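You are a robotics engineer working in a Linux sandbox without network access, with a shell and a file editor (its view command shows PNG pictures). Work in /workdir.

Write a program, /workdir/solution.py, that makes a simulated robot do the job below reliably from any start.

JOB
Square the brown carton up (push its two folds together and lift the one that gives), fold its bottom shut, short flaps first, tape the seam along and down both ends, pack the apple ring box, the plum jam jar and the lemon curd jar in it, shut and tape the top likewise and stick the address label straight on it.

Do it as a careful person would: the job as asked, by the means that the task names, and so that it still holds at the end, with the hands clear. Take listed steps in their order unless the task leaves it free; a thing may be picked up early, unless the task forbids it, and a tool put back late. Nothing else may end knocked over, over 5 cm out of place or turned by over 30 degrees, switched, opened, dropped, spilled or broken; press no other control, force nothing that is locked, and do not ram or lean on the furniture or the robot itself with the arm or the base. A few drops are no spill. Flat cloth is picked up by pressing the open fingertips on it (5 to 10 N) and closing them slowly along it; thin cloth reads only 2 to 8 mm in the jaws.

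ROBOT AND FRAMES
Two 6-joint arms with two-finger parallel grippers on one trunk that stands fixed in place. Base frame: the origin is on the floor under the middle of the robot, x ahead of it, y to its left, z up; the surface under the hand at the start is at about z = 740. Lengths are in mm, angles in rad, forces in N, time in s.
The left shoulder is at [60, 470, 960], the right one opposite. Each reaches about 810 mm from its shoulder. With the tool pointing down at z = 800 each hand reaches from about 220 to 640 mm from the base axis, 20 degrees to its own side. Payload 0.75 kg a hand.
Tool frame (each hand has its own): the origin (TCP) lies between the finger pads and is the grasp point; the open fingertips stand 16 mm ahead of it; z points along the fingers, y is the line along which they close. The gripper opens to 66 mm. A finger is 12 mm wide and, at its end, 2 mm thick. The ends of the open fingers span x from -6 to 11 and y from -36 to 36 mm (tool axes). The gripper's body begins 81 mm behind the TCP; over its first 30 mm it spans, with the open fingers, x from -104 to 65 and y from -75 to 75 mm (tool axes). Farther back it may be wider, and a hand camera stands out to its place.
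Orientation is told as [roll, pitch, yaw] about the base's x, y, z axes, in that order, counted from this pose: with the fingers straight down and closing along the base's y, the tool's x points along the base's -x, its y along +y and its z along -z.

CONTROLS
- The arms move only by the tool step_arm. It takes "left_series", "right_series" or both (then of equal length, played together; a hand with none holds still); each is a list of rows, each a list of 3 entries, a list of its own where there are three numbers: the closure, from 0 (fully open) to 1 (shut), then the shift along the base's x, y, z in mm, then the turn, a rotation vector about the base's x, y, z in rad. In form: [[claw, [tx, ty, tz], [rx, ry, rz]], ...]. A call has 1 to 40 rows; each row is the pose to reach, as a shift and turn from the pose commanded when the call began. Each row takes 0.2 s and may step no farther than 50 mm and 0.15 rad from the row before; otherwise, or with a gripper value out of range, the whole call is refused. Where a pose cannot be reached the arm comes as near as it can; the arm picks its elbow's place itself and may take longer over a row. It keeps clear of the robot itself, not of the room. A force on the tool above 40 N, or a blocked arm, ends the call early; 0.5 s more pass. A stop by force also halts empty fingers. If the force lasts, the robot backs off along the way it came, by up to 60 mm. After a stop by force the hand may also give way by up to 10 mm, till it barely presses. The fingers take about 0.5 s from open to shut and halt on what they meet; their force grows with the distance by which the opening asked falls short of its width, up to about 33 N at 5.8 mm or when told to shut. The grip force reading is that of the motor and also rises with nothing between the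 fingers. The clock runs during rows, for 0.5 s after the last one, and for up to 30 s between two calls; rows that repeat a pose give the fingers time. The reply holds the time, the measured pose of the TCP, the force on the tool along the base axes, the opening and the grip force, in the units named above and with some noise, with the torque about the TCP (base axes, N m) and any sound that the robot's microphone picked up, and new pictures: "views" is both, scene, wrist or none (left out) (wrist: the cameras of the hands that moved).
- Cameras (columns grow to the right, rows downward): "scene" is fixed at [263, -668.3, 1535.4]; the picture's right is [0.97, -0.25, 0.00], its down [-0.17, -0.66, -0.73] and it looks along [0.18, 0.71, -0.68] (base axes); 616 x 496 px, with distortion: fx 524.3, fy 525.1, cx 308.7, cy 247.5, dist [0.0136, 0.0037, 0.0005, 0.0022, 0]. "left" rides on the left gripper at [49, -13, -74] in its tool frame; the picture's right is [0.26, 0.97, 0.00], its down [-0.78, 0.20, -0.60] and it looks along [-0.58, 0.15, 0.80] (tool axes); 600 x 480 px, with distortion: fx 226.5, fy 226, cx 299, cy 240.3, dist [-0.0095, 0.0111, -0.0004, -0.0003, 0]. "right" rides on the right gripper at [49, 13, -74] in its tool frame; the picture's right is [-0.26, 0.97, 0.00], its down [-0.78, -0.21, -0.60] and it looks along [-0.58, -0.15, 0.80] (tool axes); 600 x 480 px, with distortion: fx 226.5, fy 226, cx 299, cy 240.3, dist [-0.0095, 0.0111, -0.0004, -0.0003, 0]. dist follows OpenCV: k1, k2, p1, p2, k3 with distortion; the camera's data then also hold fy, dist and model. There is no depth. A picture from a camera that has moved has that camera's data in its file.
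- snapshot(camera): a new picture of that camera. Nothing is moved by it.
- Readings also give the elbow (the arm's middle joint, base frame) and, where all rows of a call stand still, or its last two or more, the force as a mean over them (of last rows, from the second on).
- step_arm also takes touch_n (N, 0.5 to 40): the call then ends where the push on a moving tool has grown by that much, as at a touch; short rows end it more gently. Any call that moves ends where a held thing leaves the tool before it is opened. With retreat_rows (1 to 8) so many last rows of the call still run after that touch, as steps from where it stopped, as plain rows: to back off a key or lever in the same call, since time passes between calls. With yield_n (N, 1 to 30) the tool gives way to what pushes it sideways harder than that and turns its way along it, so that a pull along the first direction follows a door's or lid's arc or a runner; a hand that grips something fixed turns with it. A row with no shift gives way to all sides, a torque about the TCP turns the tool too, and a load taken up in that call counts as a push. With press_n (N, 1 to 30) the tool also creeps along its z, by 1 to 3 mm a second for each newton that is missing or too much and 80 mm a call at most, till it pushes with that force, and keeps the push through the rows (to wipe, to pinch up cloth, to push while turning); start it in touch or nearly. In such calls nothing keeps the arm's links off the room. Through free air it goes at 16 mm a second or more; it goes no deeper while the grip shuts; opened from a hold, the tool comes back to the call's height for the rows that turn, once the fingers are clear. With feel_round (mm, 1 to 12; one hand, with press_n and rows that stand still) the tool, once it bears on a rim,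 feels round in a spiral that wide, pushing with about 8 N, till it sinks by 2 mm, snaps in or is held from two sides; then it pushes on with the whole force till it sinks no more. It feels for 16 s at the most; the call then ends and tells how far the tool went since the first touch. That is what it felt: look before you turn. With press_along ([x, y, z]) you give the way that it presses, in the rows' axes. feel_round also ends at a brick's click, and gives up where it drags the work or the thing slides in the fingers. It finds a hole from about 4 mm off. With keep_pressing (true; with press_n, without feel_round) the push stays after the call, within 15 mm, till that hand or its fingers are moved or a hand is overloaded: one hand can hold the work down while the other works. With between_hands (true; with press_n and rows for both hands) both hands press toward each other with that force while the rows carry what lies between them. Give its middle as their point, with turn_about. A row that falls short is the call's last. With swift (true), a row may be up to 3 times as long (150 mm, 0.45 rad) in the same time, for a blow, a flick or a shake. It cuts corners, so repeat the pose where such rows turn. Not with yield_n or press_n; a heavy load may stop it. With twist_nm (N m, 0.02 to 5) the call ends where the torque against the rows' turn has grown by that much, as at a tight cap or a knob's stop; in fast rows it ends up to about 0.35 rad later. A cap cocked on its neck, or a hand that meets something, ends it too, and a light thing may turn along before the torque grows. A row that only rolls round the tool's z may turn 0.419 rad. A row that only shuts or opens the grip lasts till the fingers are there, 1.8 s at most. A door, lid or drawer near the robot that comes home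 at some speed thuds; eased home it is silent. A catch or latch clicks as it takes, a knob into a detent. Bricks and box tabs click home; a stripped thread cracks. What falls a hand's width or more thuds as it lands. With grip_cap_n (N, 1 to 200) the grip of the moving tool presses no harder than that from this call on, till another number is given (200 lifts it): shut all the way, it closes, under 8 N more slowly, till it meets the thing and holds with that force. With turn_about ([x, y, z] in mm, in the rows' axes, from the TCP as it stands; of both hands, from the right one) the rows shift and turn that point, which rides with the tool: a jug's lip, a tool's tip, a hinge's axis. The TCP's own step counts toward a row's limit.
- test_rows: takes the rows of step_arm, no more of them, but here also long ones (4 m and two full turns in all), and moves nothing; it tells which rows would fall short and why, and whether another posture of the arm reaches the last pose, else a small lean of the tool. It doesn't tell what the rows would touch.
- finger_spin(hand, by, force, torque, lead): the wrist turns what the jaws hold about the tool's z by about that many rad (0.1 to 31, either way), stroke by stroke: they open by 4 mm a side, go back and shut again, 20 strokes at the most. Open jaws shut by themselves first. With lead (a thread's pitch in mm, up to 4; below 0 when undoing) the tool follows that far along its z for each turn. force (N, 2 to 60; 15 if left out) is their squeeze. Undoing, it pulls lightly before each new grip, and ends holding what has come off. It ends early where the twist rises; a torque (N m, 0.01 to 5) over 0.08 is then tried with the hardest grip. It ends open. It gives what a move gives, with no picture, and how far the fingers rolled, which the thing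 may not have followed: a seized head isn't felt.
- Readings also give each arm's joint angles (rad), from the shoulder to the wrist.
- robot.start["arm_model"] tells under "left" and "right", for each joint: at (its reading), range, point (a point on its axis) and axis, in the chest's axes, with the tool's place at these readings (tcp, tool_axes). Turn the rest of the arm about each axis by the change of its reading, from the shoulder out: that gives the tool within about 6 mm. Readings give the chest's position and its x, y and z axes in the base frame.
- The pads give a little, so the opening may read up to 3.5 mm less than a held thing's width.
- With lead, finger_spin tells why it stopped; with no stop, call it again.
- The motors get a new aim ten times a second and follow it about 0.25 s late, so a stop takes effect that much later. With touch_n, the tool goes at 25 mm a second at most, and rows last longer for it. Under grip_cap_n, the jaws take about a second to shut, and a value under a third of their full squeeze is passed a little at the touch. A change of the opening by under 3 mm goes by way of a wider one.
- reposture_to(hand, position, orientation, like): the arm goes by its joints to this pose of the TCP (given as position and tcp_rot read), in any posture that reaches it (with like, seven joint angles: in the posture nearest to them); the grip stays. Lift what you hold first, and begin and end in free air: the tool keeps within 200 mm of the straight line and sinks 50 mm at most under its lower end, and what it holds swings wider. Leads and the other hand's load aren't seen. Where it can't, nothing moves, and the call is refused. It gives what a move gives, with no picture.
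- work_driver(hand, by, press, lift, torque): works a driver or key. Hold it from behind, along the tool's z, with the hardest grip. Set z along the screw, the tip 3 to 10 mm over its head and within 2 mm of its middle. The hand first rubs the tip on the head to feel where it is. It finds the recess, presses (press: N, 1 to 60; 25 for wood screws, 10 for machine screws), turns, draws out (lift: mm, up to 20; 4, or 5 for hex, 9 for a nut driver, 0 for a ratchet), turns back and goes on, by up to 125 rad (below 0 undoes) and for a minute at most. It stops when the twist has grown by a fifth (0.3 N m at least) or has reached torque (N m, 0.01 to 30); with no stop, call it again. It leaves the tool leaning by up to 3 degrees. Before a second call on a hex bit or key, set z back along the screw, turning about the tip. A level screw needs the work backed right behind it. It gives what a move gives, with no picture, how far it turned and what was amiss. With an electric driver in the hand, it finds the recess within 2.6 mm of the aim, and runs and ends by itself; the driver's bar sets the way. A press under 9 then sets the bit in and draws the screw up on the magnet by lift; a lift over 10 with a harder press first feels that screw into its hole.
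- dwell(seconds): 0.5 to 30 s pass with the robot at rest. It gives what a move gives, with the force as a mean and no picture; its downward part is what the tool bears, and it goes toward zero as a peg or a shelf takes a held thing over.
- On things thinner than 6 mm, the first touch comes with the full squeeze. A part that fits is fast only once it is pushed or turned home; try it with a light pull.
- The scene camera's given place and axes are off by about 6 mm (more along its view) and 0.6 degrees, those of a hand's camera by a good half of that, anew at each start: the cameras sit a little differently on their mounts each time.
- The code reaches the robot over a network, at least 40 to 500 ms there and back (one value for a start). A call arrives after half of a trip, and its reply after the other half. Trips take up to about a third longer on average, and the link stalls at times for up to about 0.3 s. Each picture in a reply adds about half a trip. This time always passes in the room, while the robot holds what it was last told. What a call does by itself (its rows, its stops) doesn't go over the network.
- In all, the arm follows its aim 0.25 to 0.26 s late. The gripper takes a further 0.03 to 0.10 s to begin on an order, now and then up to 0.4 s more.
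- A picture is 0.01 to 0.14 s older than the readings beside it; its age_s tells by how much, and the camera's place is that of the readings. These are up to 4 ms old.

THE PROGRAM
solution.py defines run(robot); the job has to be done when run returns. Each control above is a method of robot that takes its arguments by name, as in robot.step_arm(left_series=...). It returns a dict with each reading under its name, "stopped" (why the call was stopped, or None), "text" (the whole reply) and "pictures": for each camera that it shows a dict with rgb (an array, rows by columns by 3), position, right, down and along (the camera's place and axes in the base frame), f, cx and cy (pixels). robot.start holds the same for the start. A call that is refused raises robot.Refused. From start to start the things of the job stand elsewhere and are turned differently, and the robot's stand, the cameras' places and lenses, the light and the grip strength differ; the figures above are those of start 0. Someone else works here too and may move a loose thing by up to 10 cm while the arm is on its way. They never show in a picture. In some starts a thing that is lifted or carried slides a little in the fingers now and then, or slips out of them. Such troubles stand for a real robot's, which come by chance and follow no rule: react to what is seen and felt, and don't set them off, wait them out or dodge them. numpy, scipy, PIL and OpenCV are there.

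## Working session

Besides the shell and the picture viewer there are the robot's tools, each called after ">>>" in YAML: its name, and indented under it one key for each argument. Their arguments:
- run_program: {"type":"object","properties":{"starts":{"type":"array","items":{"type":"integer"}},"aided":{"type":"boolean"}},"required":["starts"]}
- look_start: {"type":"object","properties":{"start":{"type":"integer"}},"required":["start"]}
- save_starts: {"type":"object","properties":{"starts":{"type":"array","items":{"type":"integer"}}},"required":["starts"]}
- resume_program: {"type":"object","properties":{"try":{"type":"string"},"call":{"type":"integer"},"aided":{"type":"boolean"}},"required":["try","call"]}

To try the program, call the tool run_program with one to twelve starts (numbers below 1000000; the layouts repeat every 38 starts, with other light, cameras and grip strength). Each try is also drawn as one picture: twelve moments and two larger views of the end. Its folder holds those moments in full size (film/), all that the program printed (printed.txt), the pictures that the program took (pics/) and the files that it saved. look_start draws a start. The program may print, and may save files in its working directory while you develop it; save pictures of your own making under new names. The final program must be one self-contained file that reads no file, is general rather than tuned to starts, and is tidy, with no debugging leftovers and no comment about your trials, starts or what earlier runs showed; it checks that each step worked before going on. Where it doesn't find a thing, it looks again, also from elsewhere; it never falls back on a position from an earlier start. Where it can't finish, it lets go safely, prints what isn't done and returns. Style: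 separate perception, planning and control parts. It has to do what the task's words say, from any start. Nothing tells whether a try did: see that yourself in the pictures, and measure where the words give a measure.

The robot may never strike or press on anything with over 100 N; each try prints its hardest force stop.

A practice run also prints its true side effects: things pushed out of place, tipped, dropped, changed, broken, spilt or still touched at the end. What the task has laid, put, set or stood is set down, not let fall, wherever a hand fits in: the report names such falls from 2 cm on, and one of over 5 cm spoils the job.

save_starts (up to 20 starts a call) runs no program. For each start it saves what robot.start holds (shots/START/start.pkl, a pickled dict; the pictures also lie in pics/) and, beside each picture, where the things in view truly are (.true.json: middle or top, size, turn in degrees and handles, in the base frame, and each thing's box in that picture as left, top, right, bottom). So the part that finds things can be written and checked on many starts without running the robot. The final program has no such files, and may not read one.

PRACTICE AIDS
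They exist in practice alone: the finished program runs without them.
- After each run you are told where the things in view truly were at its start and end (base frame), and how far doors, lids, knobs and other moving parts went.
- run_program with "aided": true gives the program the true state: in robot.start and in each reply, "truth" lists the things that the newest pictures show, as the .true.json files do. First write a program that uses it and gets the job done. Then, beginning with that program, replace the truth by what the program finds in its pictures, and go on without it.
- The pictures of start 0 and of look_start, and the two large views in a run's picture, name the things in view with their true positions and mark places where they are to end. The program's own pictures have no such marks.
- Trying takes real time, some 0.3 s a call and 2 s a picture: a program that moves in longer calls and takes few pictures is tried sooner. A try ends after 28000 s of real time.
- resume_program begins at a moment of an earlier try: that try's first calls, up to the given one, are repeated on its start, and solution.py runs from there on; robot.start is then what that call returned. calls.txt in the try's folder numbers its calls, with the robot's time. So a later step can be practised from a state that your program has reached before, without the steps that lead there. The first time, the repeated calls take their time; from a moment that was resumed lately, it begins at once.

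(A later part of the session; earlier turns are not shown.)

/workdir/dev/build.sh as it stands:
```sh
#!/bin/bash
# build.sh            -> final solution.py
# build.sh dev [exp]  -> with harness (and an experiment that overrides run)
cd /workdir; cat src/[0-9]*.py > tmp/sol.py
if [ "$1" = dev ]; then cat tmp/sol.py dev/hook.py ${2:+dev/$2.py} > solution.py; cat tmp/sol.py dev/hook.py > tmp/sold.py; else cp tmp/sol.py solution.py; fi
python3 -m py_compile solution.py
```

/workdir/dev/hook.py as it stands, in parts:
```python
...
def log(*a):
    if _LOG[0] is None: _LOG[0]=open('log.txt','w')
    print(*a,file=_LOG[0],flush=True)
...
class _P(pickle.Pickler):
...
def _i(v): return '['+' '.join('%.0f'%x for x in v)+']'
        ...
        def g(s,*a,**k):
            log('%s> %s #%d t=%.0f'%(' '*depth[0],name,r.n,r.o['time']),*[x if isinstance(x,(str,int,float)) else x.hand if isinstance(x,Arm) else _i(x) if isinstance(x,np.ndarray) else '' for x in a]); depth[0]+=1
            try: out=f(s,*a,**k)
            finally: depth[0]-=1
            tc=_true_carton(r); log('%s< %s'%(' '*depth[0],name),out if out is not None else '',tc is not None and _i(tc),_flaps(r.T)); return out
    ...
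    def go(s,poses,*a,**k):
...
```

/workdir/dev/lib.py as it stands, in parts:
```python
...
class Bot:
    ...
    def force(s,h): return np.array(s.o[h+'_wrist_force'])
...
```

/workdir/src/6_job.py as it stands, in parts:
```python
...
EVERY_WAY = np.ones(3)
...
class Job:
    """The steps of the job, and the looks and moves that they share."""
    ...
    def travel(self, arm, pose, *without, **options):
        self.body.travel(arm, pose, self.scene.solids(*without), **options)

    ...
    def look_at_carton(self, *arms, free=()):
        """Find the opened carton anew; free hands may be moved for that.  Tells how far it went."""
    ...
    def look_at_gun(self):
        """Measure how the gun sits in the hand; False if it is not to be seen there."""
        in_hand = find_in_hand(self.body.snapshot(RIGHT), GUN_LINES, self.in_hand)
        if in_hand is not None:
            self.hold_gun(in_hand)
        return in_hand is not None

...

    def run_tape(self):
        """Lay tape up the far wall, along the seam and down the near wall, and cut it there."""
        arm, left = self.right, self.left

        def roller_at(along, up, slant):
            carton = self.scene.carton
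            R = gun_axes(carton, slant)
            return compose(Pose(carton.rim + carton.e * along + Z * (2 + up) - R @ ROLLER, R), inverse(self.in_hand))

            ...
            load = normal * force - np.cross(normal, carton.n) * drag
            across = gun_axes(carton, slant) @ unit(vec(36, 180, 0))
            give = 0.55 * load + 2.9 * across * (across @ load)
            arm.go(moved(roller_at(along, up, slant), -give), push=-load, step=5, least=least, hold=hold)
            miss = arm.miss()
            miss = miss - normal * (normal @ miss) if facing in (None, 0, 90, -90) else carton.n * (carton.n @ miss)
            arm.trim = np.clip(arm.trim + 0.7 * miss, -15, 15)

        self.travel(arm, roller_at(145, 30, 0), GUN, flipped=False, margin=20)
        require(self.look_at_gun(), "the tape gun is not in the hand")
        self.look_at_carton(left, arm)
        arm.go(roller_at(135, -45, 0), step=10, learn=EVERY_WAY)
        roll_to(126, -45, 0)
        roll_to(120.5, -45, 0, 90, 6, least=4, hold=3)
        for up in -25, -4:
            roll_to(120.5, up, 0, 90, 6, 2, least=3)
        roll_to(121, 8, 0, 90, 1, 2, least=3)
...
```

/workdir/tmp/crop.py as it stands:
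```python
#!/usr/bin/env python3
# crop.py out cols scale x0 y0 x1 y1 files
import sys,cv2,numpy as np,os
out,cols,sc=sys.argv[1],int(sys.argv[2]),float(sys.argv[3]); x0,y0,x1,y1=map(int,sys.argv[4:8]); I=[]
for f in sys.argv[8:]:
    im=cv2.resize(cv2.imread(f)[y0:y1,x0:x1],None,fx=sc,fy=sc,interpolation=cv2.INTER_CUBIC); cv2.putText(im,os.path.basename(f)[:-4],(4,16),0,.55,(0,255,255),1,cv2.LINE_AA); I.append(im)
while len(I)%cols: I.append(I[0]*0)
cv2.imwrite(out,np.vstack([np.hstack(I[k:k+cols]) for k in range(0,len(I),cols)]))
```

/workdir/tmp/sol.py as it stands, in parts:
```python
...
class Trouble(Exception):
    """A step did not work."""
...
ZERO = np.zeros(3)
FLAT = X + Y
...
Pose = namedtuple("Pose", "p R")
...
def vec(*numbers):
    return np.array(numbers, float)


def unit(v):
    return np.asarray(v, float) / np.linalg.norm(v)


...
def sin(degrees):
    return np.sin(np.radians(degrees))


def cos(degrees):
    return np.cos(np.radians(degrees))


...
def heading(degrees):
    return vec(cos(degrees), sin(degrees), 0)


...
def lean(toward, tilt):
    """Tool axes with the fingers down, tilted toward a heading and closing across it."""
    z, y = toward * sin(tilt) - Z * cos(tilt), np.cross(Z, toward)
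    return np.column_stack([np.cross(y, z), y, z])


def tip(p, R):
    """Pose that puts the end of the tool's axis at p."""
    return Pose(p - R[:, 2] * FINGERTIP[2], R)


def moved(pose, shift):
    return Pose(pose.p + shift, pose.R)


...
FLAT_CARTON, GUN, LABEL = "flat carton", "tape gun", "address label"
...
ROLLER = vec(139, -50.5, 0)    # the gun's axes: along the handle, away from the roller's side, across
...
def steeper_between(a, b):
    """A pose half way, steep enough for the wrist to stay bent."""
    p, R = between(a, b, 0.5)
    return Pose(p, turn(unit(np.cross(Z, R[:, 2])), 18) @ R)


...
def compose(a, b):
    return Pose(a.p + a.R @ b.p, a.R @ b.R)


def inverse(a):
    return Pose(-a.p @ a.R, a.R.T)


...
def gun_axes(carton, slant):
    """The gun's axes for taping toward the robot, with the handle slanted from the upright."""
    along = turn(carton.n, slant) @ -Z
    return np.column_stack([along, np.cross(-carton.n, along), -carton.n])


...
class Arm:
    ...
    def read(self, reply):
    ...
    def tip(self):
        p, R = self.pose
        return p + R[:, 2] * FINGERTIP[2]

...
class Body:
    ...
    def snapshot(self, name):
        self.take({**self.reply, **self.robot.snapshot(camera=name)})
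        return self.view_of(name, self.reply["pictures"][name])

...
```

View /workdir/tmp/a.png

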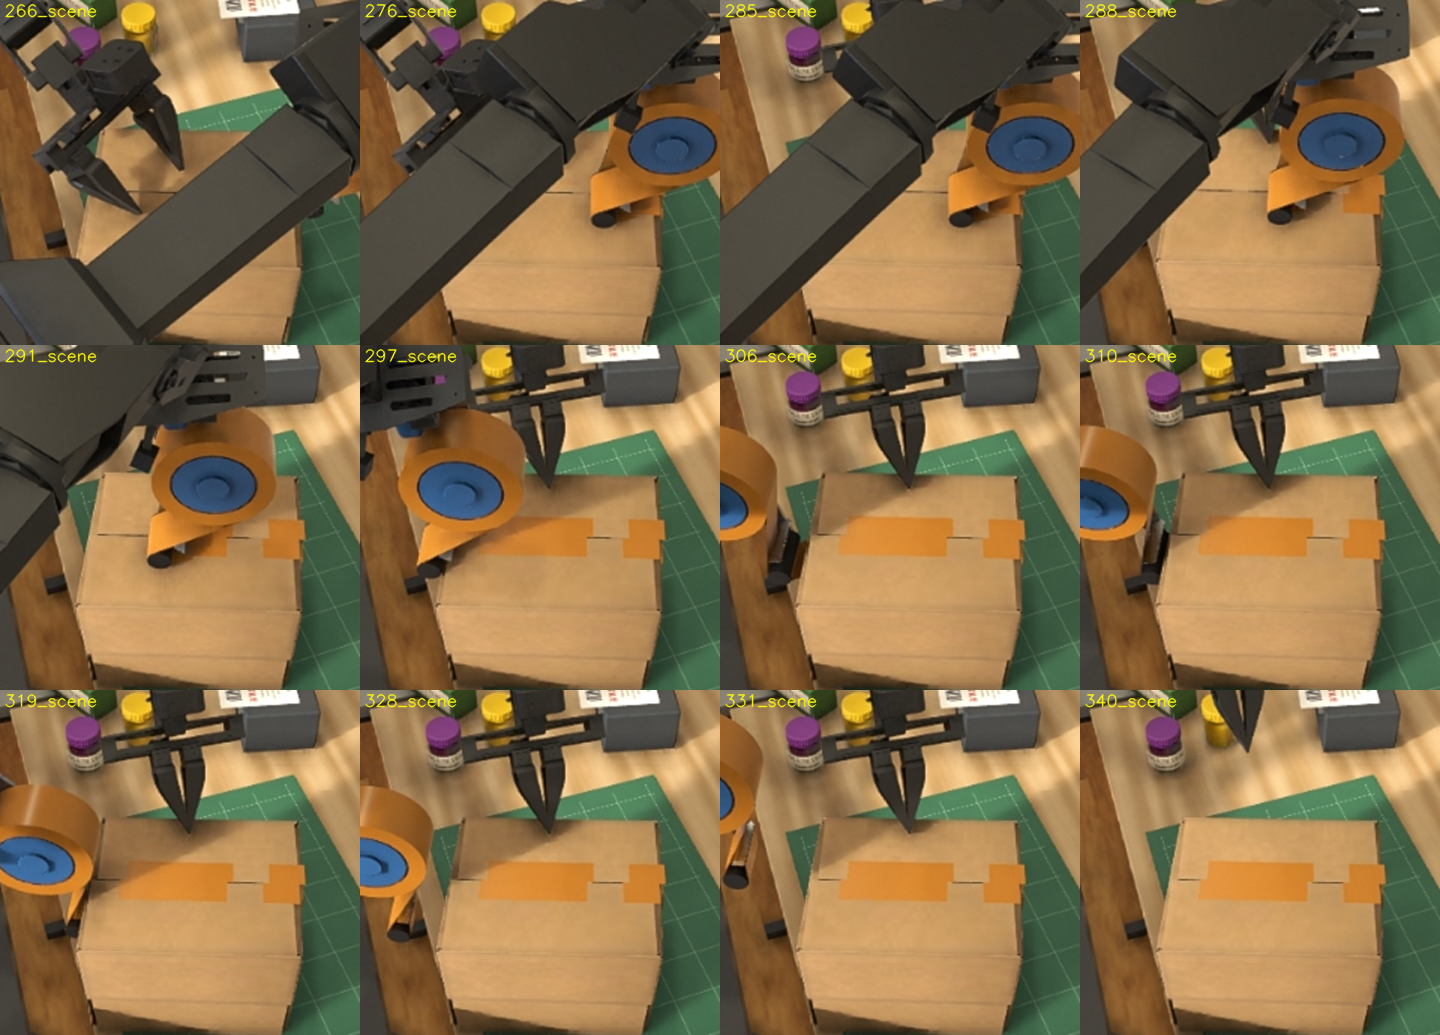

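```bash
cd /workdir; grep -n "def tape" -A75 dev/job.py | cut -c1-220; grep -l "snap" runs/*/log.txt runs/*/printed.txt 2>/dev/null | tr '\n' ' '
```

```text
105:def tape(b,F=10,W=6):
106-    from gun import graspT,gunR,gtool,roller
107-    h='right'; g=graspT(); g=(g[0]+V(3,-2,0),g[1]); c,e,n=top(b); c=c+Z*2; body=box(c-Z*89,(220,170,180)); t=np.zeros(3)
108-    def go(x,z,al,nrm=None,f=0,drag=0,**k):
109-        N=0*Z if nrm is None else e*np.sin(np.radians(nrm))+Z*np.cos(np.radians(nrm)); D=np.cross(N,n); G=gunR(-e,al)
110-        ext=N*f-D*drag; a=G@unit(V(36,180,0)); flex=.55*ext+2.9*a*(a@ext)+n*12; P=c+e*x+Z*z
111-        b.go(right=gtool(P+t-flex,G,g),fr=-ext,**{'step':5,'turn':.06,**k})
112-        r=roller(b,g)[0]+flex; E=P-r; t[:]=np.clip(t+.7*(E-N*(N@E) if nrm in(None,0,90,-90) else n*(n@E)),-15,15); r=r-c
113-        T=b.T['blue tape gun']; s_=unit(Rz(0)@(np.array(T['centre'])-T['handles'][0])); s_=ex(n*np.radians(11.2))@s_; tr=np.array(T['centre'])+139*s_-52*np.cross(-n,s_)-c
114-        b.log('#%d %d,%d rol %s true %s t %s F %s M %.2f'%(b.n,x,z,V(r@e,r@n,r[2]).round(),V(tr@e,tr@n,tr[2]).round(),t.round(),b.force(h).round(),b.o['right_moment']@n),b.T['back wall']['centre'],b.o['right_finger_g
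115-    if np.linalg.norm(roller(b,g)[0]-c-e*145)>60: b.move(h,gtool(c+e*145+Z*30-n*12,gunR(-e,-14),g),ROOM+[body],flip=False)
116-    go(135,-45,-12,step=10); go(126,-45,-12,views='both'); go(120.5,-45,-12,90,W,least=4,hold=3)
117-    go(120.5,-25,-12,90,W,2); go(120.5,-2,-12,90,W,2,views='both')
118-    go(119,9,-13,55,W,2,least=3); go(112,13,-14,20,7,2,least=3); go(100,12,-15,0,F,2,least=3); go(65,12,-20,0,F,2); go(25,12,-24,0,F,2,views='both')
119-    p,R=b.aim('left'); c,e,n=top(b); c=c+Z*2; R1=lean(-n,50); p1=c+n*62-e*10
120-    b.go(left=(p+Z*30,R),fl=0*Z,least=2); b.go(left=tip(p1+Z*35,R1,1),step=15); b.go(left=tip(p1,R1),fl=-Z*22,step=8,views='scene'); st(b,'moved')
121-    c,e,n=top(b); c=c+Z*2
122-    go(-25,12,-32,0,F,2); go(-70,12,-42,0,9,2,views='both'); c,e,n=top(b); c=c+Z*2; go(-104,12,-52,0,8,2,views='both')
123-    go(-116,11,-55,0,4,2,least=3); go(-128,4,-57,least=3); go(-130,-14,-58,least=3); go(-120.5,-16,-58,-90,6,1,least=4); go(-120.5,-32,-58,-90,6,2); go(-120.5,-50,-58,-90,6,2,views='both')
124-    for al in(-50,-44,-38): go(-120.5-max(0,al+41)*.45,-50,al,-90,6)
125-    b.snap('scene'); go(-145,-50,-38); go(-150,40,-42,step=10,views='both')
126-def putgun(b,height=180):
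127-    from gun import graspT
128-    h='right'; c,e,n=top(b); body=box(V(c[0],c[1],742+height/2),(220,170,height))
129-    p,R=b.aim('left'); b.go(left=(p+Z*70+Y*60,R),fl=0*Z)
130-    c=V(487,-477,769); G=Rz(19); g=graspT(); p,R=c+G@g[0],G@g[1]
131-    b.move(h,(p+Z*110,R),ROOM[:3]+ROOM[4:]+[body],flip=False); b.go(right=(p+Z*25,R),step=15); settle(b,right=(p+Z*25,R),tol=2,n=1); b.snap(h); b.thing('blue tape gun')
132-    b.load[h]=None; b.mem['at']={}; b.mem['held']={}
133-    b.go(right=(b.aim(h)[0]-Z*25,R),step=5,views='wrist'); st(b,'down'); b.thing('blue tape gun')
134-    b.go(right=(None,None,.3),hold=3); b.go(right=(b.aim(h)[0]+Z*90,R),step=15,views='wrist'); b.thing('blue tape gun')
135-def roll(b,c0,c1,top,body,phi0=0,t1=50,g=.25,f=7):
136-    def clamp(c,phi,gap,t=65):
137-        G=Ry(phi0+phi-90); return dict(left=tip(c+Y*gap,G@lean(-Y,t)),right=tip(c-Y*gap,G@lean(Y,t)))
138-    k=clamp(c0+Z*30,0,118)
139-    for h in H: b.move(h,k[h],ROOM+[body],flip=True,g=g)
140-    b.go(**clamp(c0,0,102),step=15); b.go(**clamp(c0,0,82),step=8); st(b,'near')
141-    b.go(**clamp(c0,0,82),fl=-Y*f,fr=Y*f,least=4,views='scene'); st(b,'clamped')
142-    W=[clamp(V(c0[0],c0[1],top),0,82)]+[clamp(V(*(c0+(c1-c0)*a/90)[:2],top+(c1[2]+30-top)*max(0,a-50)/40),a,82,65+(t1-65)*a/90) for a in range(10,91,10)]
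143-    b.go(**{h:[w[h] for w in W] for h in H},step=12,views='scene'); st(b,'turned'); qs(b)
144-    b.go(**clamp(c1,90,82,t1),step=6); st(b,'down')
145-    b.go(**clamp(c1,90,82,t1),fl=0*Y,fr=0*Y,least=3)
146-    b.go(**clamp(c1,90,110,t1),step=8,views='scene'); st(b,'free')
147-def flip1(b,spot):
148-    c,e,n=top(b); c0=V(c[0],c[1],885); roll(b,c0,V(spot[0]+50,(c[1]+spot[1])/2,742+108),742+200,box(c-Z*89,(220,170,180)),phi0=10)
149-def flip2(b,spot):
150-    T=b.T['brown carton']; c=V(T['centre'][0],T['centre'][1]-81.5,742+108) if not b.fake else V(spot[0]+35,-105,850)
151-    roll(b,c+V(-18,0,50),V(spot[0]+50,spot[1],742+3+70),742+200,box(c-X*40,(180,170,216)),t1=42)
152-GOODS=('apple ring box','plum jam jar','lemon curd jar')
153-def base(b):
154-    if b.fake: return V(389,-162,742),X,Y
155-    T=b.T['brown carton']; e=Rz(T['yaw'])@X; e=e*np.sign(e[0]); n=np.cross(Z,e); sk=90-b.T['left wall']['now']
156-    return V(*(np.array(T['centre'])-n*81.5+e*1.42*sk)[:2],742),e,n
157-def pick(b,h,name,a,t,off=0):
158-    c,e,n=base(b); T=b.T[name]; p=np.array(T['centre']); hh=T['size'][2]
159-    others=[box(b.T[k]['centre'],b.T[k]['size'],b.T[k]['yaw']) for k in GOODS if k!=name]; room=ROOM[:2]+ROOM[3:]+others+[box(c+Z*90,(220,170,180)),slab(490,650,170,330,815)]
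160-    R=lean(a,t); G=p+Z*(hh/2-8)+a*off-R[:,0]*2.75
161-    b.move(h,(G+Z*60,R),room+[box(p,T['size'],T['yaw'])],g=0); b.go(**{h:(G+Z*28,R)},step=12); settle(b,**{h:(G+Z*28,R)},tol=1); b.snap(h)
162-    b.go(**{h:(b.aim(h)[0]-Z*28,R)},step=6); b.go(**{h:(None,None,1)},hold=4); b.say('grip',[h])
163-    b.load[h]=(.15,R.T@(p-G)); b.go(**{h:(G+Z*30,R)},step=8,views='wrist'); b.say('lift',[h]); b.thing(name)
164-    return G,R,room
165-def relay(b,name,to,a1,t=25):
166-    h='left'; T=b.T[name]; a=Rz(T['yaw'])@X if 'box' in name else unit(V(1,-1,0)); a=a*np.sign(-a[1]); G,R,room=pick(b,h,name,a,t)
167-    R1=lean(a1,t); G1=V(*to,0)-R1[:,0]*2.75*FLAT+Z*G[2]
168-    b.go(left=[(G+Z*95,R),(G1+Z*95,R1),(G1+Z*20,R1)],step=20); settle(b,left=(G1+Z*20,R1),tol=1.5,n=1)
169-    b.load[h]=None; b.go(left=(b.aim(h)[0]-Z*20,R1),step=5); b.say('down',[h]); b.go(left=(None,None,0),hold=3); b.go(left=(b.aim(h)[0]+Z*60,R1),step=12,views='both'); b.thing(name)
170-    b.go(left=(V(330,300,960),R1))
171-    if b.fake: T['centre'][:2]=to; T['yaw']=np.degrees(np.arctan2(a1[1],a1[0]))
172-def pack(b,name,se,sn,t=24,off=0,tilt=11):
173-    h='right'; c,e,n=base(b); T=b.T[name]; hh=T['size'][2]; a=Rz(T['yaw'])@X if 'box' in name else unit(V(.3,1,0)); a=a*np.sign(a[1])
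174-    G,R,room=pick(b,h,name,a,t,off); u=unit(FLAT*(SH[h]-G))
175-    b.go(right=[(G+Z*100+u*10,R),(G+Z*200+u*45,R)],step=20); b.thing(name)
176-    R=lean(n*sn,t); K=ex(-n*se*np.radians(tilt))
177-    def at(x,z,K=K): return (c+e*x*se+n*35*sn+Z*z-K@R[:,0]*2.75,K@R)
178-    z0=7+(hh-8)*np.cos(np.radians(tilt))+26*np.sin(np.radians(tilt))
179-    if sn<0: b.go(right=(c+Z*262,lean(e,t)),step=20)
180-    b.go(right=at(14,z0+190),step=20); settle(b,right=at(14,z0+190),tol=1.5,n=1); b.say('mouth',[h]); b.snap('scene'); b.thing(name); tr=b.aim(h)[0]-b.pose(h)[0]
runs/041_start0/log.txt runs/044_start0/log.txt runs/045_start0/log.txt runs/046_start0/log.txt runs/050_start0/log.txt runs/060_start10/log.txt runs/050_start0/printed.txt runs/056_start1/printed.txt runs/056_start20/printed.txt runs/056_start6/printed.txt 
```

View /workdir/tmp/b.png

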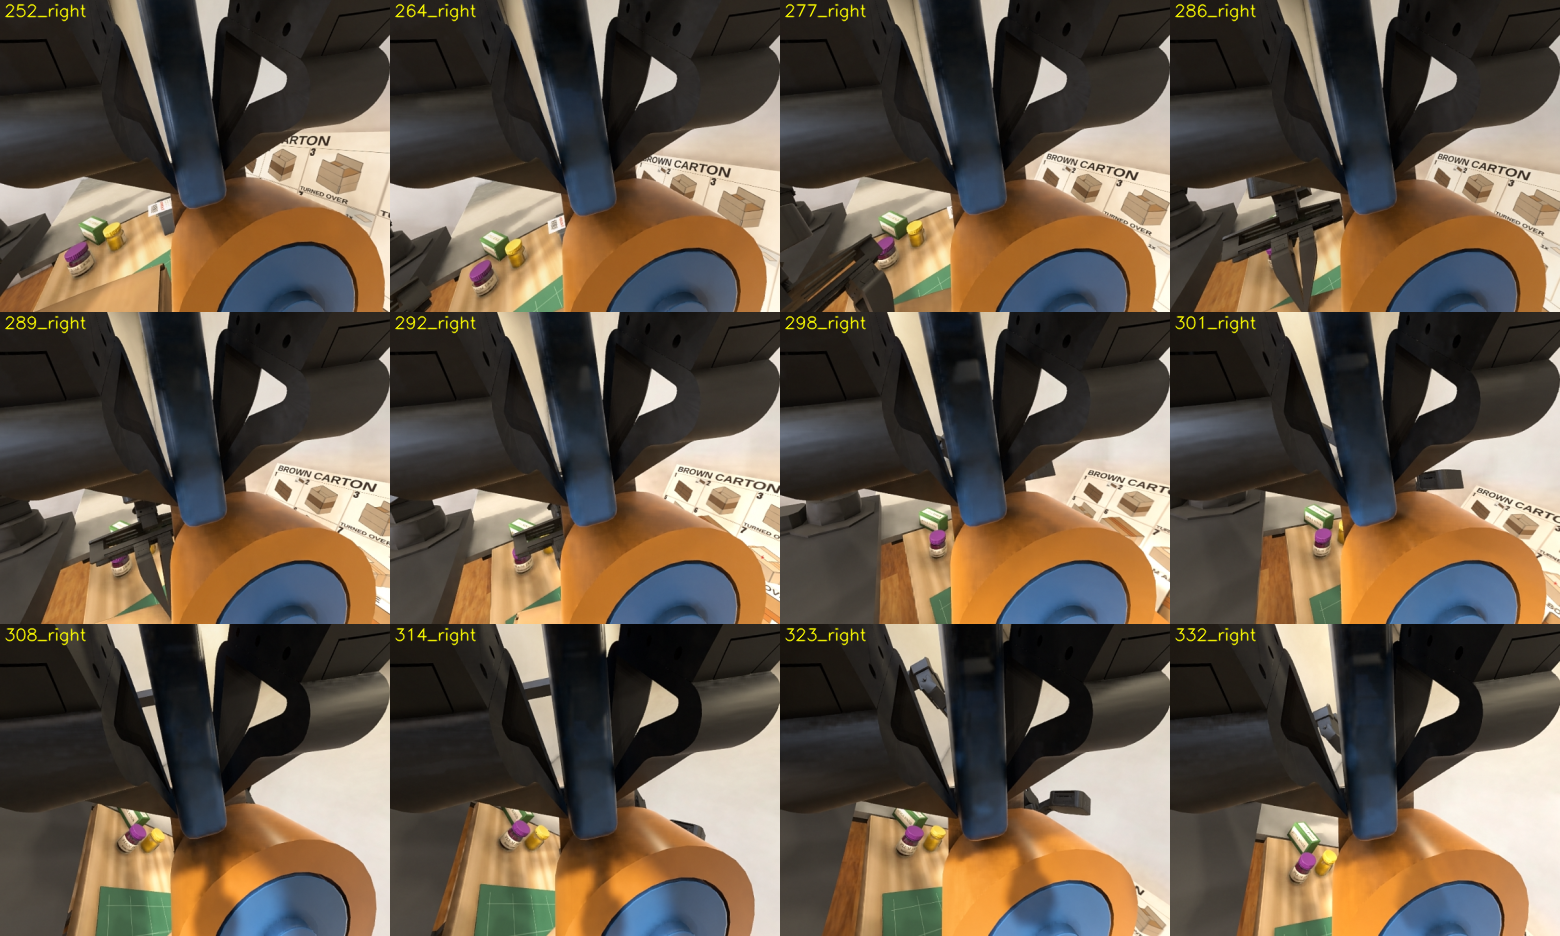

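```bash
cd /workdir; for r in 046 050; do echo == $r; grep -n "rol \|heard\|snap" runs/${r}_start0/log.txt | cut -c1-170 | tail -48; done
```

```text
== 046
2:   txt #94 heard: rip
4:#95 -116,11 rol [-125.   -1.    3.] true [-136.   -2.  -10.] t [7. 0. 8.] F [ 0. -0. -2.] M 0.38 [397.0, -215.0, 871.0] 21.9
5:#96 -128,4 rol [-125.   -2.    1.] true [-124.   -3.   -1.] t [ 5.  1. 10.] F [-0. -1. -2.] M 0.47 [397.0, -215.0, 871.0] 21.9
6:#97 -130,-14 rol [-127.   -1.  -11.] true [-127.   -4.  -14.] t [3. 2. 8.] F [ 0.  0. -2.] M 0.38 [397.0, -215.0, 871.0] 21.9
7:   txt #98 heard: rip
8:#98 -120,-16 rol [-122.   -1.  -18.] true [-125.   -4.  -26.] t [ 3.  3. 10.] F [-8.  2. -4.] M 1.11 [398.0, -214.0, 871.0] 23.2
9:   txt #99 heard: rip
10:#99 -120,-32 rol [-120.   -1.  -34.] true [-125.   -4.  -45.] t [ 3.  4. 12.] F [-6.  0. -1.] M 1.24 [398.0, -214.0, 871.0] 23.2
11:#100 -120,-50 rol [-120.   -0.  -51.] true [-127.   -1.  -63.] t [ 3.  4. 12.] F [-7.  1. -1.] M 1.30 [398.0, -214.0, 871.0] 23.2
12:   txt #101 heard: snap
13:#101 -120,-50 rol [-125.    0.  -52.] true [-126.   -2.  -55.] t [ 3.  4. 14.] F [-7.  1. -8.] M 1.09 [398.0, -214.0, 871.0] 23.2
14:#102 -120,-50 rol [-127.    2.  -47.] true [-129.   -4.  -50.] t [ 3.  3. 12.] F [-6.  1. -7.] M 1.01 [399.0, -215.0, 871.0] 23.5
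15:#103 -124,-50 rol [-128.    6.  -43.] true [-132.   -4.  -45.] t [ 2. -2.  7.] F [-10.  -3.  -0.] M 1.04 [400.0, -215.0, 871.0] 23.5
16:#104 -128,-50 rol [-133.   10.  -40.] true [-136.   -4.  -41.] t [ 2. -9. -1.] F [-10.   0.   3.] M 0.83 [400.0, -215.0, 871.0] 23.5
17:#106 -165,-50 rol [-161.   -9.  -55.] true [-180.   -8.  -61.] t [-0. -2.  3.] F [ 3.  5. -3.] M 0.22 [400.0, -215.0, 871.0] 23.0
18:#107 -165,40 rol [-165.   -4.   35.] true [-184.   -2.   29.] t [-0.  1.  7.] F [-1. -3. -7.] M 0.14 [400.0, -215.0, 871.0] 23.0
== 050
118:#268 135,-45 rol [133.   0. -45.] true [130. -11. -47.] t [ 2. -0.  0.] F [ 1. -0. -2.] M 0.21 [389.0, -244.0, 792.0] 21.5
119:#269 126,-45 rol [123.  -2. -51.] true [121. -12. -53.] t [4. 1. 5.] F [ 8.  3. -5.] M 0.19 [389.0, -244.0, 792.0] 21.5
120:#270 120,-45 rol [129.  -4. -46.] true [116. -13. -48.] t [4. 4. 5.] F [14.  2. -5.] M -0.85 [389.0, -244.0, 792.0] 22.1
121:   txt #271 heard: rip
122:#271 120,-25 rol [126.   4. -23.] true [116.  -1. -24.] t [4. 1. 4.] F [ 6. -0. -8.] M -0.93 [389.0, -244.0, 792.0] 22.5
123:   txt #272 heard: rip
124:#272 120,-2 rol [125.   3.  -1.] true [117.   1.  -2.] t [ 4. -1.  3.] F [ 6.  1. -6.] M -0.93 [389.0, -244.0, 792.0] 22.4
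125:   txt #273 heard: rip
126:#273 119,9 rol [119.   5.  11.] true [110.   1.   8.] t [ 4. -4.  3.] F [11.  2. -1.] M -0.62 [389.0, -244.0, 792.0] 22.4
127:#274 112,13 rol [113.   0.  13.] true [111.  -3.   8.] t [ 4. -4.  3.] F [ 9.  3. -0.] M -0.58 [389.0, -244.0, 792.0] 22.4
128:#275 100,12 rol [107.  -5.  14.] true [111. -10.   7.] t [-2. -1.  3.] F [7. 2. 1.] M -0.54 [389.0, -244.0, 792.0] 22.4
129:   txt #276 heard: rip
130:#276 65,12 rol [64.  1. 19.] true [70. -9. 12.] t [-1. -1.  3.] F [4. 1. 7.] M -0.45 [389.0, -244.0, 792.0] 23.2
131:   txt #277 heard: rip
132:#277 25,12 rol [25.  1. 18.] true [31. -9. 12.] t [-1. -2.  3.] F [3. 1. 7.] M -0.56 [389.0, -244.0, 792.0] 23.2
134:   txt #281 heard: rip, rip, rip
135:#281 -25,12 rol [-24.  -1.  18.] true [-22.  -8.  11.] t [-2. -1.  3.] F [3. 1. 4.] M -0.64 [389.0, -244.0, 792.0] 23.2
136:   txt #282 heard: rip, rip, rip
137:#282 -70,12 rol [-71.   2.  18.] true [-72.  -8.  11.] t [-1. -2.  3.] F [2. 2. 3.] M -0.53 [389.0, -244.0, 792.0] 23.2
138:   txt #283 heard: rip, rip
139:#283 -104,12 rol [-103.   -2.   17.] true [-103.   -9.   10.] t [-1. -1.  3.] F [ 0. -0.  7.] M -0.94 [389.0, -244.0, 792.0] 23.3
140:#284 -116,11 rol [-126.   -3.    3.] true [-135.  -16.  -13.] t [6. 1. 3.] F [ 1. -2. -3.] M 0.30 [389.0, -244.0, 792.0] 21.7
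141:#285 -128,4 rol [-125.   -1.    1.] true [-123.  -12.   -4.] t [4. 1. 5.] F [-2. -3. -3.] M 0.46 [389.0, -244.0, 792.0] 21.7
142:#286 -130,-14 rol [-126.    1.  -12.] true [-125.  -13.  -17.] t [2. 1. 4.] F [ 1. -1. -2.] M 0.33 [389.0, -244.0, 792.0] 21.7
143:   txt #287 heard: rip
144:#287 -120,-16 rol [-123.    2.  -17.] true [-124.  -12.  -27.] t [ 2. -0.  5.] F [-9.  4. -5.] M 1.06 [389.0, -244.0, 792.0] 22.9
145:   txt #288 heard: rip
146:#288 -120,-32 rol [-122.   -2.  -35.] true [-124.  -16.  -47.] t [2. 1. 7.] F [-6. -1.  0.] M 1.27 [389.0, -244.0, 792.0] 22.9
147:   txt #289 heard: snap, rip
148:#289 -120,-50 rol [-122.   -1.  -50.] true [-125.  -14.  -63.] t [2. 2. 6.] F [-7.  1. -1.] M 1.13 [389.0, -244.0, 792.0] 22.9
149:   txt #290 heard: rip, snap
150:#290 -120,-50 rol [-126.    0.  -52.] true [-125.  -15.  -58.] t [2. 2. 8.] F [-6. -0. -8.] M 1.30 [389.0, -244.0, 792.0] 23.2
151:#291 -120,-50 rol [-130.    2.  -49.] true [-130.  -13.  -54.] t [2. 0. 7.] F [-10.  -0.  -6.] M 1.18 [389.0, -244.0, 792.0] 23.2
152:#292 -124,-50 rol [-133.    8.  -44.] true [-131.   -8.  -48.] t [ 1. -5.  3.] F [-10.  -5.  -3.] M 1.15 [389.0, -244.0, 792.0] 23.2
154:#293 -128,-50 rol [-134.    9.  -42.] true [-134.   -7.  -48.] t [  1. -12.  -2.] F [-12.  -6.   0.] M 1.22 [389.0, -244.0, 792.0] 23.3
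155:#295 -165,-50 rol [-165.    3.  -41.] true [-183.  -12.  -52.] t [  1. -14.  -8.] F [ 2.  5. -3.] M 0.30 [390.0, -244.0, 792.0] 23.2
156:#296 -165,40 rol [-167.   -4.   38.] true [-184.  -16.   27.] t [  3. -12.  -7.] F [ 1.  1. -7.] M 0.16 [390.0, -244.0, 792.0] 23.0
```

```bash
cd /workdir; P=runs/060_start10/pics; python3 tmp/crop.py tmp/a.png 3 3.0 205 240 380 350 $P/{273,276,282,285,288,291,294,297,300}_scene.png 2>&1 | head
```

```text
(no output)
```

View /workdir/tmp/a.png

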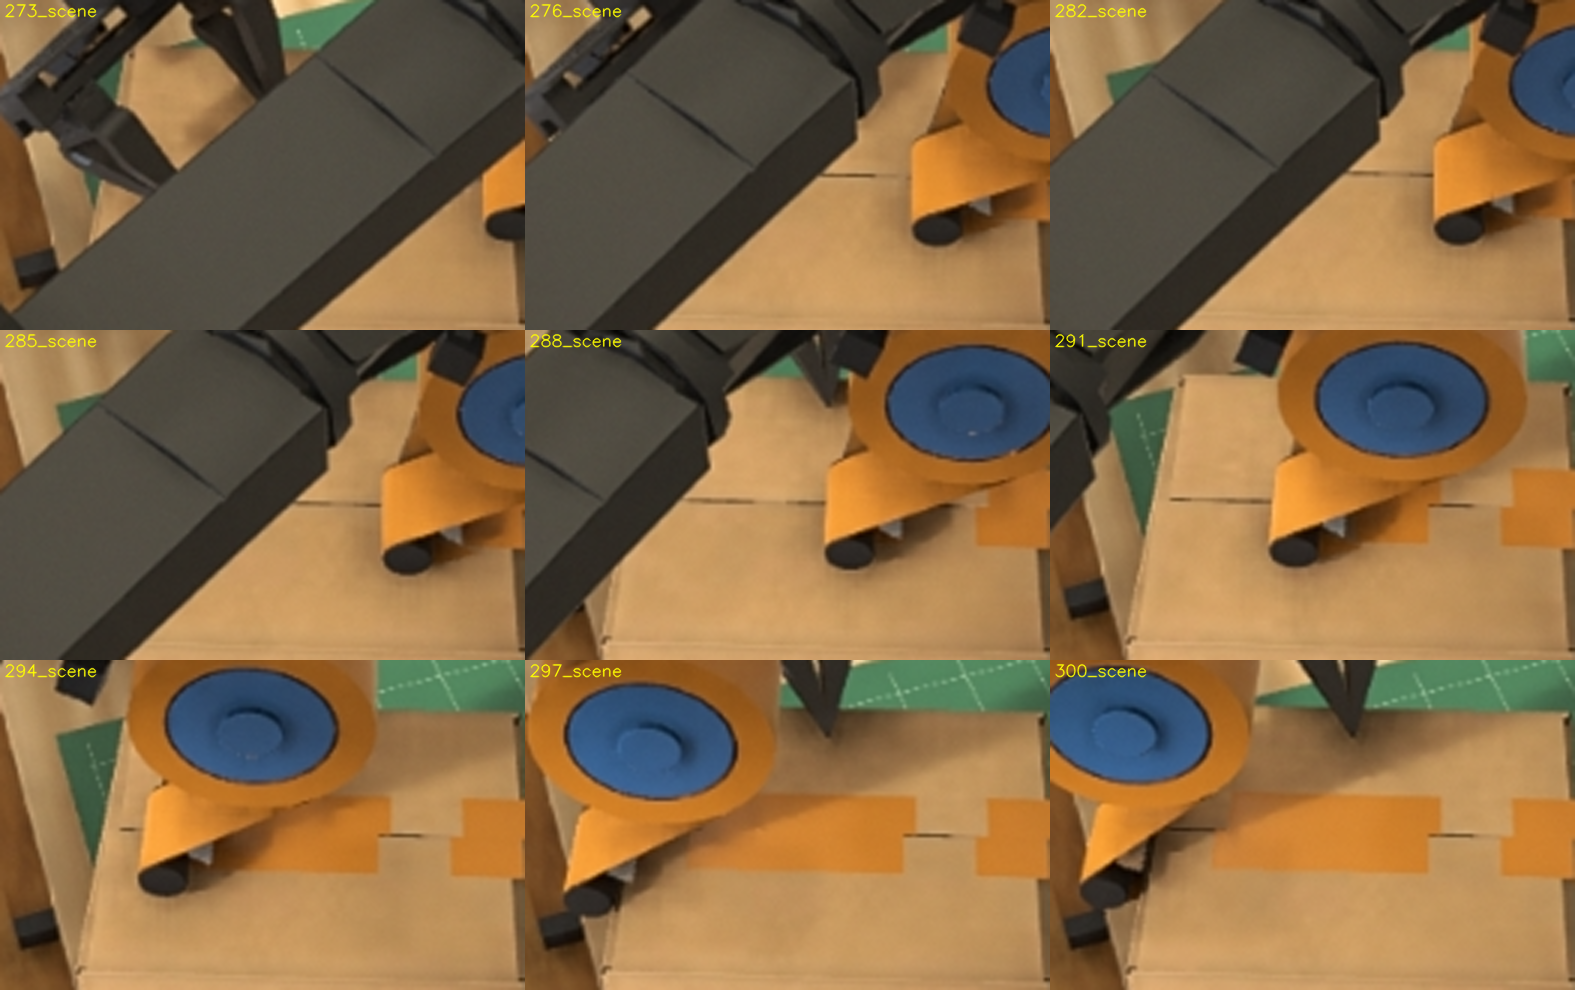

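```bash
cd /workdir; python3 - <<'E'
j=open('src/6_job.py').read()
a=j.index('    def run_tape(self):'); b=j.index('        self.travel(arm, roller_at(145, 30, 0)')
new='''    def roller_at(self, along, up, slant):
        """Pose that has the roller's axis that far along the seam and above it."""
        carton = self.scene.carton
        R = gun_axes(carton, slant)
        return compose(Pose(carton.rim + carton.e * along + Z * (2 + up) - R @ ROLLER, R), inverse(self.in_hand))

    def roll_to(self, along, up, slant, facing=None, force=0, drag=0, **options):
        """Move the roller, pressing on a face whose normal is that far from the upright."""
        arm, carton = self.right, self.scene.carton
        normal = ZERO if facing is None else carton.e * sin(facing) + Z * cos(facing)
        load = normal * force - np.cross(normal, carton.n) * drag
        across = gun_axes(carton, slant) @ unit(vec(36, 180, 0))
        give = 0.55 * load + 2.9 * across * (across @ load)
        arm.go(moved(self.roller_at(along, up, slant), -give), push=-load, **{"step": 5, **options})
        miss = arm.miss()
        miss = miss - normal * (normal @ miss) if facing in (None, 0, 90, -90) else carton.n * (carton.n @ miss)
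        arm.trim = np.clip(arm.trim + 0.7 * miss, -15, 15)

    def run_tape(self):
        """Lay tape up the far wall, along the seam and down the near wall, and cut it there."""
        arm, left, roller_at, roll_to = self.right, self.left, self.roller_at, self.roll_to
'''
j=j[:a]+new+j[b:]
open('src/6_job.py','w').write(j)
E
cat > dev/x3.py <<'E'
STOP=5; VERBOSE=False
def _exp(job,r):
    def rol(tag=''):
        a=job.right; c=job.scene.carton; g=compose(a.pose,job.in_hand); p=g.p+g.R@ROLLER-c.rim
        log('  R #%d'%r.n,tag,_i([p@c.e,p@c.n,p[2]-2]),'sl %.0f tilt %.1f F'%(-np.degrees(np.arcsin(g.R[:,0]@c.e)),np.degrees(np.arcsin(g.R[2,2]))),_i([a.force@c.e,a.force@c.n,a.force[2]]))
    def run_tape(s):
        arm,left,roller_at=s.right,s.left,s.roller_at
        def roll_to(*a,**k): s.roll_to(*a,**k); rol(str(a))
        s.travel(arm, roller_at(145, 30, 0), GUN, flipped=False, margin=20); s.look_at_gun(); s.look_at_carton(left, arm)
        arm.go(roller_at(135, -45, 0), step=10, learn=EVERY_WAY)
        roll_to(126, -45, 0); roll_to(120.5, -45, 0, 90, 6, least=4, hold=3)
        for up in range(-39,-2,6): roll_to(120.5, up, 0, 90, 6, 2)
        roll_to(121, 8, 0, 90, 1, 2, least=3); roll_to(118, 24, -2, least=3); s.look_at_gun()
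        roll_to(98, 22, -4, least=3); roll_to(98, 12, -4, 0, 12, least=3)
        for e in range(93,55,-5): roll_to(e, 12, -5, 0, 14, 2)
        s.body.snapshot('scene')
        carton = s.scene.carton
        aside = tip(carton.rim + carton.n * 62 - carton.e * 10 + Z * 2, lean(heading(carton.yaw - 75), 50))
        left.go(moved(left.aim, Z * 30), push=ZERO, least=2); left.trim = ZERO
        left.go(steeper_between(left.aim, moved(aside, Z * 35)), moved(aside, Z * 35), closure=1, step=15, learn=FLAT)
        left.go(aside, push=-Z * 22, step=8)
        for e in range(53,-92,-5):
            roll_to(e, 12, -7, 0, 12, 2)
            if e in(28,-12,-52,-87): s.body.snapshot('scene')
        roll_to(-108, 13, -22, 0, 5, 2, least=3); roll_to(-130, 10, -42, least=3); roll_to(-132, -14, -58, least=3); s.look_at_gun()
        for up in range(-14,-47,-5): roll_to(-120.5,up,-58, -90, 6, 2, least=4 if up==-14 else 1)
        for stage in (-120.5, -46, -50), (-120.5, -46, -44), (-121.5, -46, -38): roll_to(*stage, -90, 6)
        roll_to(-145, -46, -42); arm.go(roller_at(-150, 50, -46), step=10); s.body.snapshot('scene')
        raise Trouble('end')
    Job.run_tape=run_tape
PATCH=[_exp]
E
dev/build.sh dev x3
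```

```text
(no output)
```

>>> resume_program:
  try: "060_start10"
  call: 206
  aided: true

```text
start 10: the program ran to its end; ended at 564 s after 96 calls; force stops 0; side effects: pc carton front bottom is still touched; pc gun is still touched; picture: runs/061_start10/film.png
truly, at the start (base frame, mm): brown carton middle [379.0, -35.0, 744.0], turned -100.0 degrees; apple ring box middle [358.0, 375.0, 771.0], turned -63.0 degrees; brown carton inside top [338.0, -28.0, 825.0], turned -100.0 degrees; plum jam jar middle [333.0, 234.0, 775.0], turned -9.0 degrees; lemon curd jar middle [422.0, 258.0, 775.0], turned 123.0 degrees; address label middle [595.0, 229.0, 815.0], turned -103.0 degrees; brown carton left wall middle [384.0, -10.0, 750.0], turned to 2.0 degrees (shut 90.0, open 0.0); brown carton left bottom flap middle [300.0, 4.0, 750.0], turned to 0.0 degrees (shut 90.0, open 0.0); brown carton front bottom flap middle [292.0, -21.0, 744.0], turned to 0.0 degrees (shut 90.0, open 0.0); brown carton back wall middle [353.0, -193.0, 753.0], turned to 178.0 degrees (shut 90.0, open 0.0); brown carton left top flap middle [467.0, -25.0, 750.0], turned to 0.0 degrees (shut 90.0, open 0.0); brown carton back bottom flap middle [265.0, -178.0, 753.0], turned to 0.0 degrees (shut 90.0, open 0.0); brown carton front top flap middle [467.0, -50.0, 744.0], turned to 0.0 degrees (shut 90.0, open 0.0); brown carton right wall middle [349.0, -218.0, 747.0], turned to 2.0 degrees (shut 90.0, open 0.0); brown carton right bottom flap middle [265.0, -204.0, 747.0], turned to -0.0 degrees (shut 90.0, open 0.0); brown carton back top flap middle [441.0, -208.0, 753.0], turned to 0.0 degrees (shut 90.0, open 0.0)
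truly, at the end (base frame, mm): brown carton middle [406.0, -63.0, 871.0], turned 159.0 degrees; apple ring box middle [358.0, 375.0, 771.0], turned -63.0 degrees; brown carton inside top [377.0, -140.0, 913.0], turned 159.0 degrees; plum jam jar middle [333.0, 234.0, 775.0], turned -9.0 degrees; lemon curd jar middle [422.0, 258.0, 775.0], turned 123.0 degrees; address label middle [595.0, 229.0, 815.0], turned -103.0 degrees; brown carton front bottom flap middle [392.0, -101.0, 919.0], turned to 90.3 degrees (shut 90.0, open 0.0); blue tape gun middle [172.0, -67.0, 1102.0], turned -24.0 degrees; brown carton right bottom flap middle [313.0, -116.0, 915.0], turned to 90.0 degrees (shut 90.0, open 0.0); brown carton left bottom flap middle [437.0, -161.0, 915.0], turned to 90.0 degrees (shut 90.0, open 0.0); brown carton back bottom flap middle [358.0, -176.0, 919.0], turned to 90.0 degrees (shut 90.0, open 0.0); brown carton right wall middle [275.0, -101.0, 871.0], turned to 88.0 degrees (shut 90.0, open 0.0); brown carton left wall middle [475.0, -177.0, 871.0], turned to 88.0 degrees (shut 90.0, open 0.0); brown carton front top flap middle [406.0, -63.0, 782.0], turned to -0.6 degrees (shut 90.0, open 0.0); brown carton back wall middle [343.0, -214.0, 871.0], turned to 92.0 degrees (shut 90.0, open 0.0); brown carton right top flap middle [275.0, -101.0, 786.0], turned to 0.1 degrees (shut 90.0, open 0.0)
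truly, parts that move: brown carton left wall turns from 90 (shut) to 0 (open) degrees: 2 at the start, 2 to 91.2 on the way, 88 at the end; brown carton left bottom flap turns from 90 (shut) to 0 (open) degrees: 0 at the start, 0 to 107 on the way, 90 at the end; brown carton front bottom flap turns from 90 (shut) to 0 (open) degrees: 0 at the start, -0.1 to 90.3 on the way, 90.3 at the end; brown carton back wall turns from 90 (shut) to 0 (open) degrees: 178 at the start, 88.8 to 178 on the way, 92 at the end; brown carton left top flap turns from 90 (shut) to 0 (open) degrees: 0 at the start, 0 to 0 on the way, 0 at the end; brown carton back bottom flap turns from 90 (shut) to 0 (open) degrees: 0 at the start, -1.8 to 90.3 on the way, 90 at the end; brown carton front top flap turns from 90 (shut) to 0 (open) degrees: 0 at the start, -4.3 to 2.3 on the way, -0.6 at the end; brown carton right wall turns from 90 (shut) to 0 (open) degrees: 2 at the start, 2 to 91.2 on the way, 88 at the end
FAIL 5 #299 end tape:2015/run_tape:2362
```

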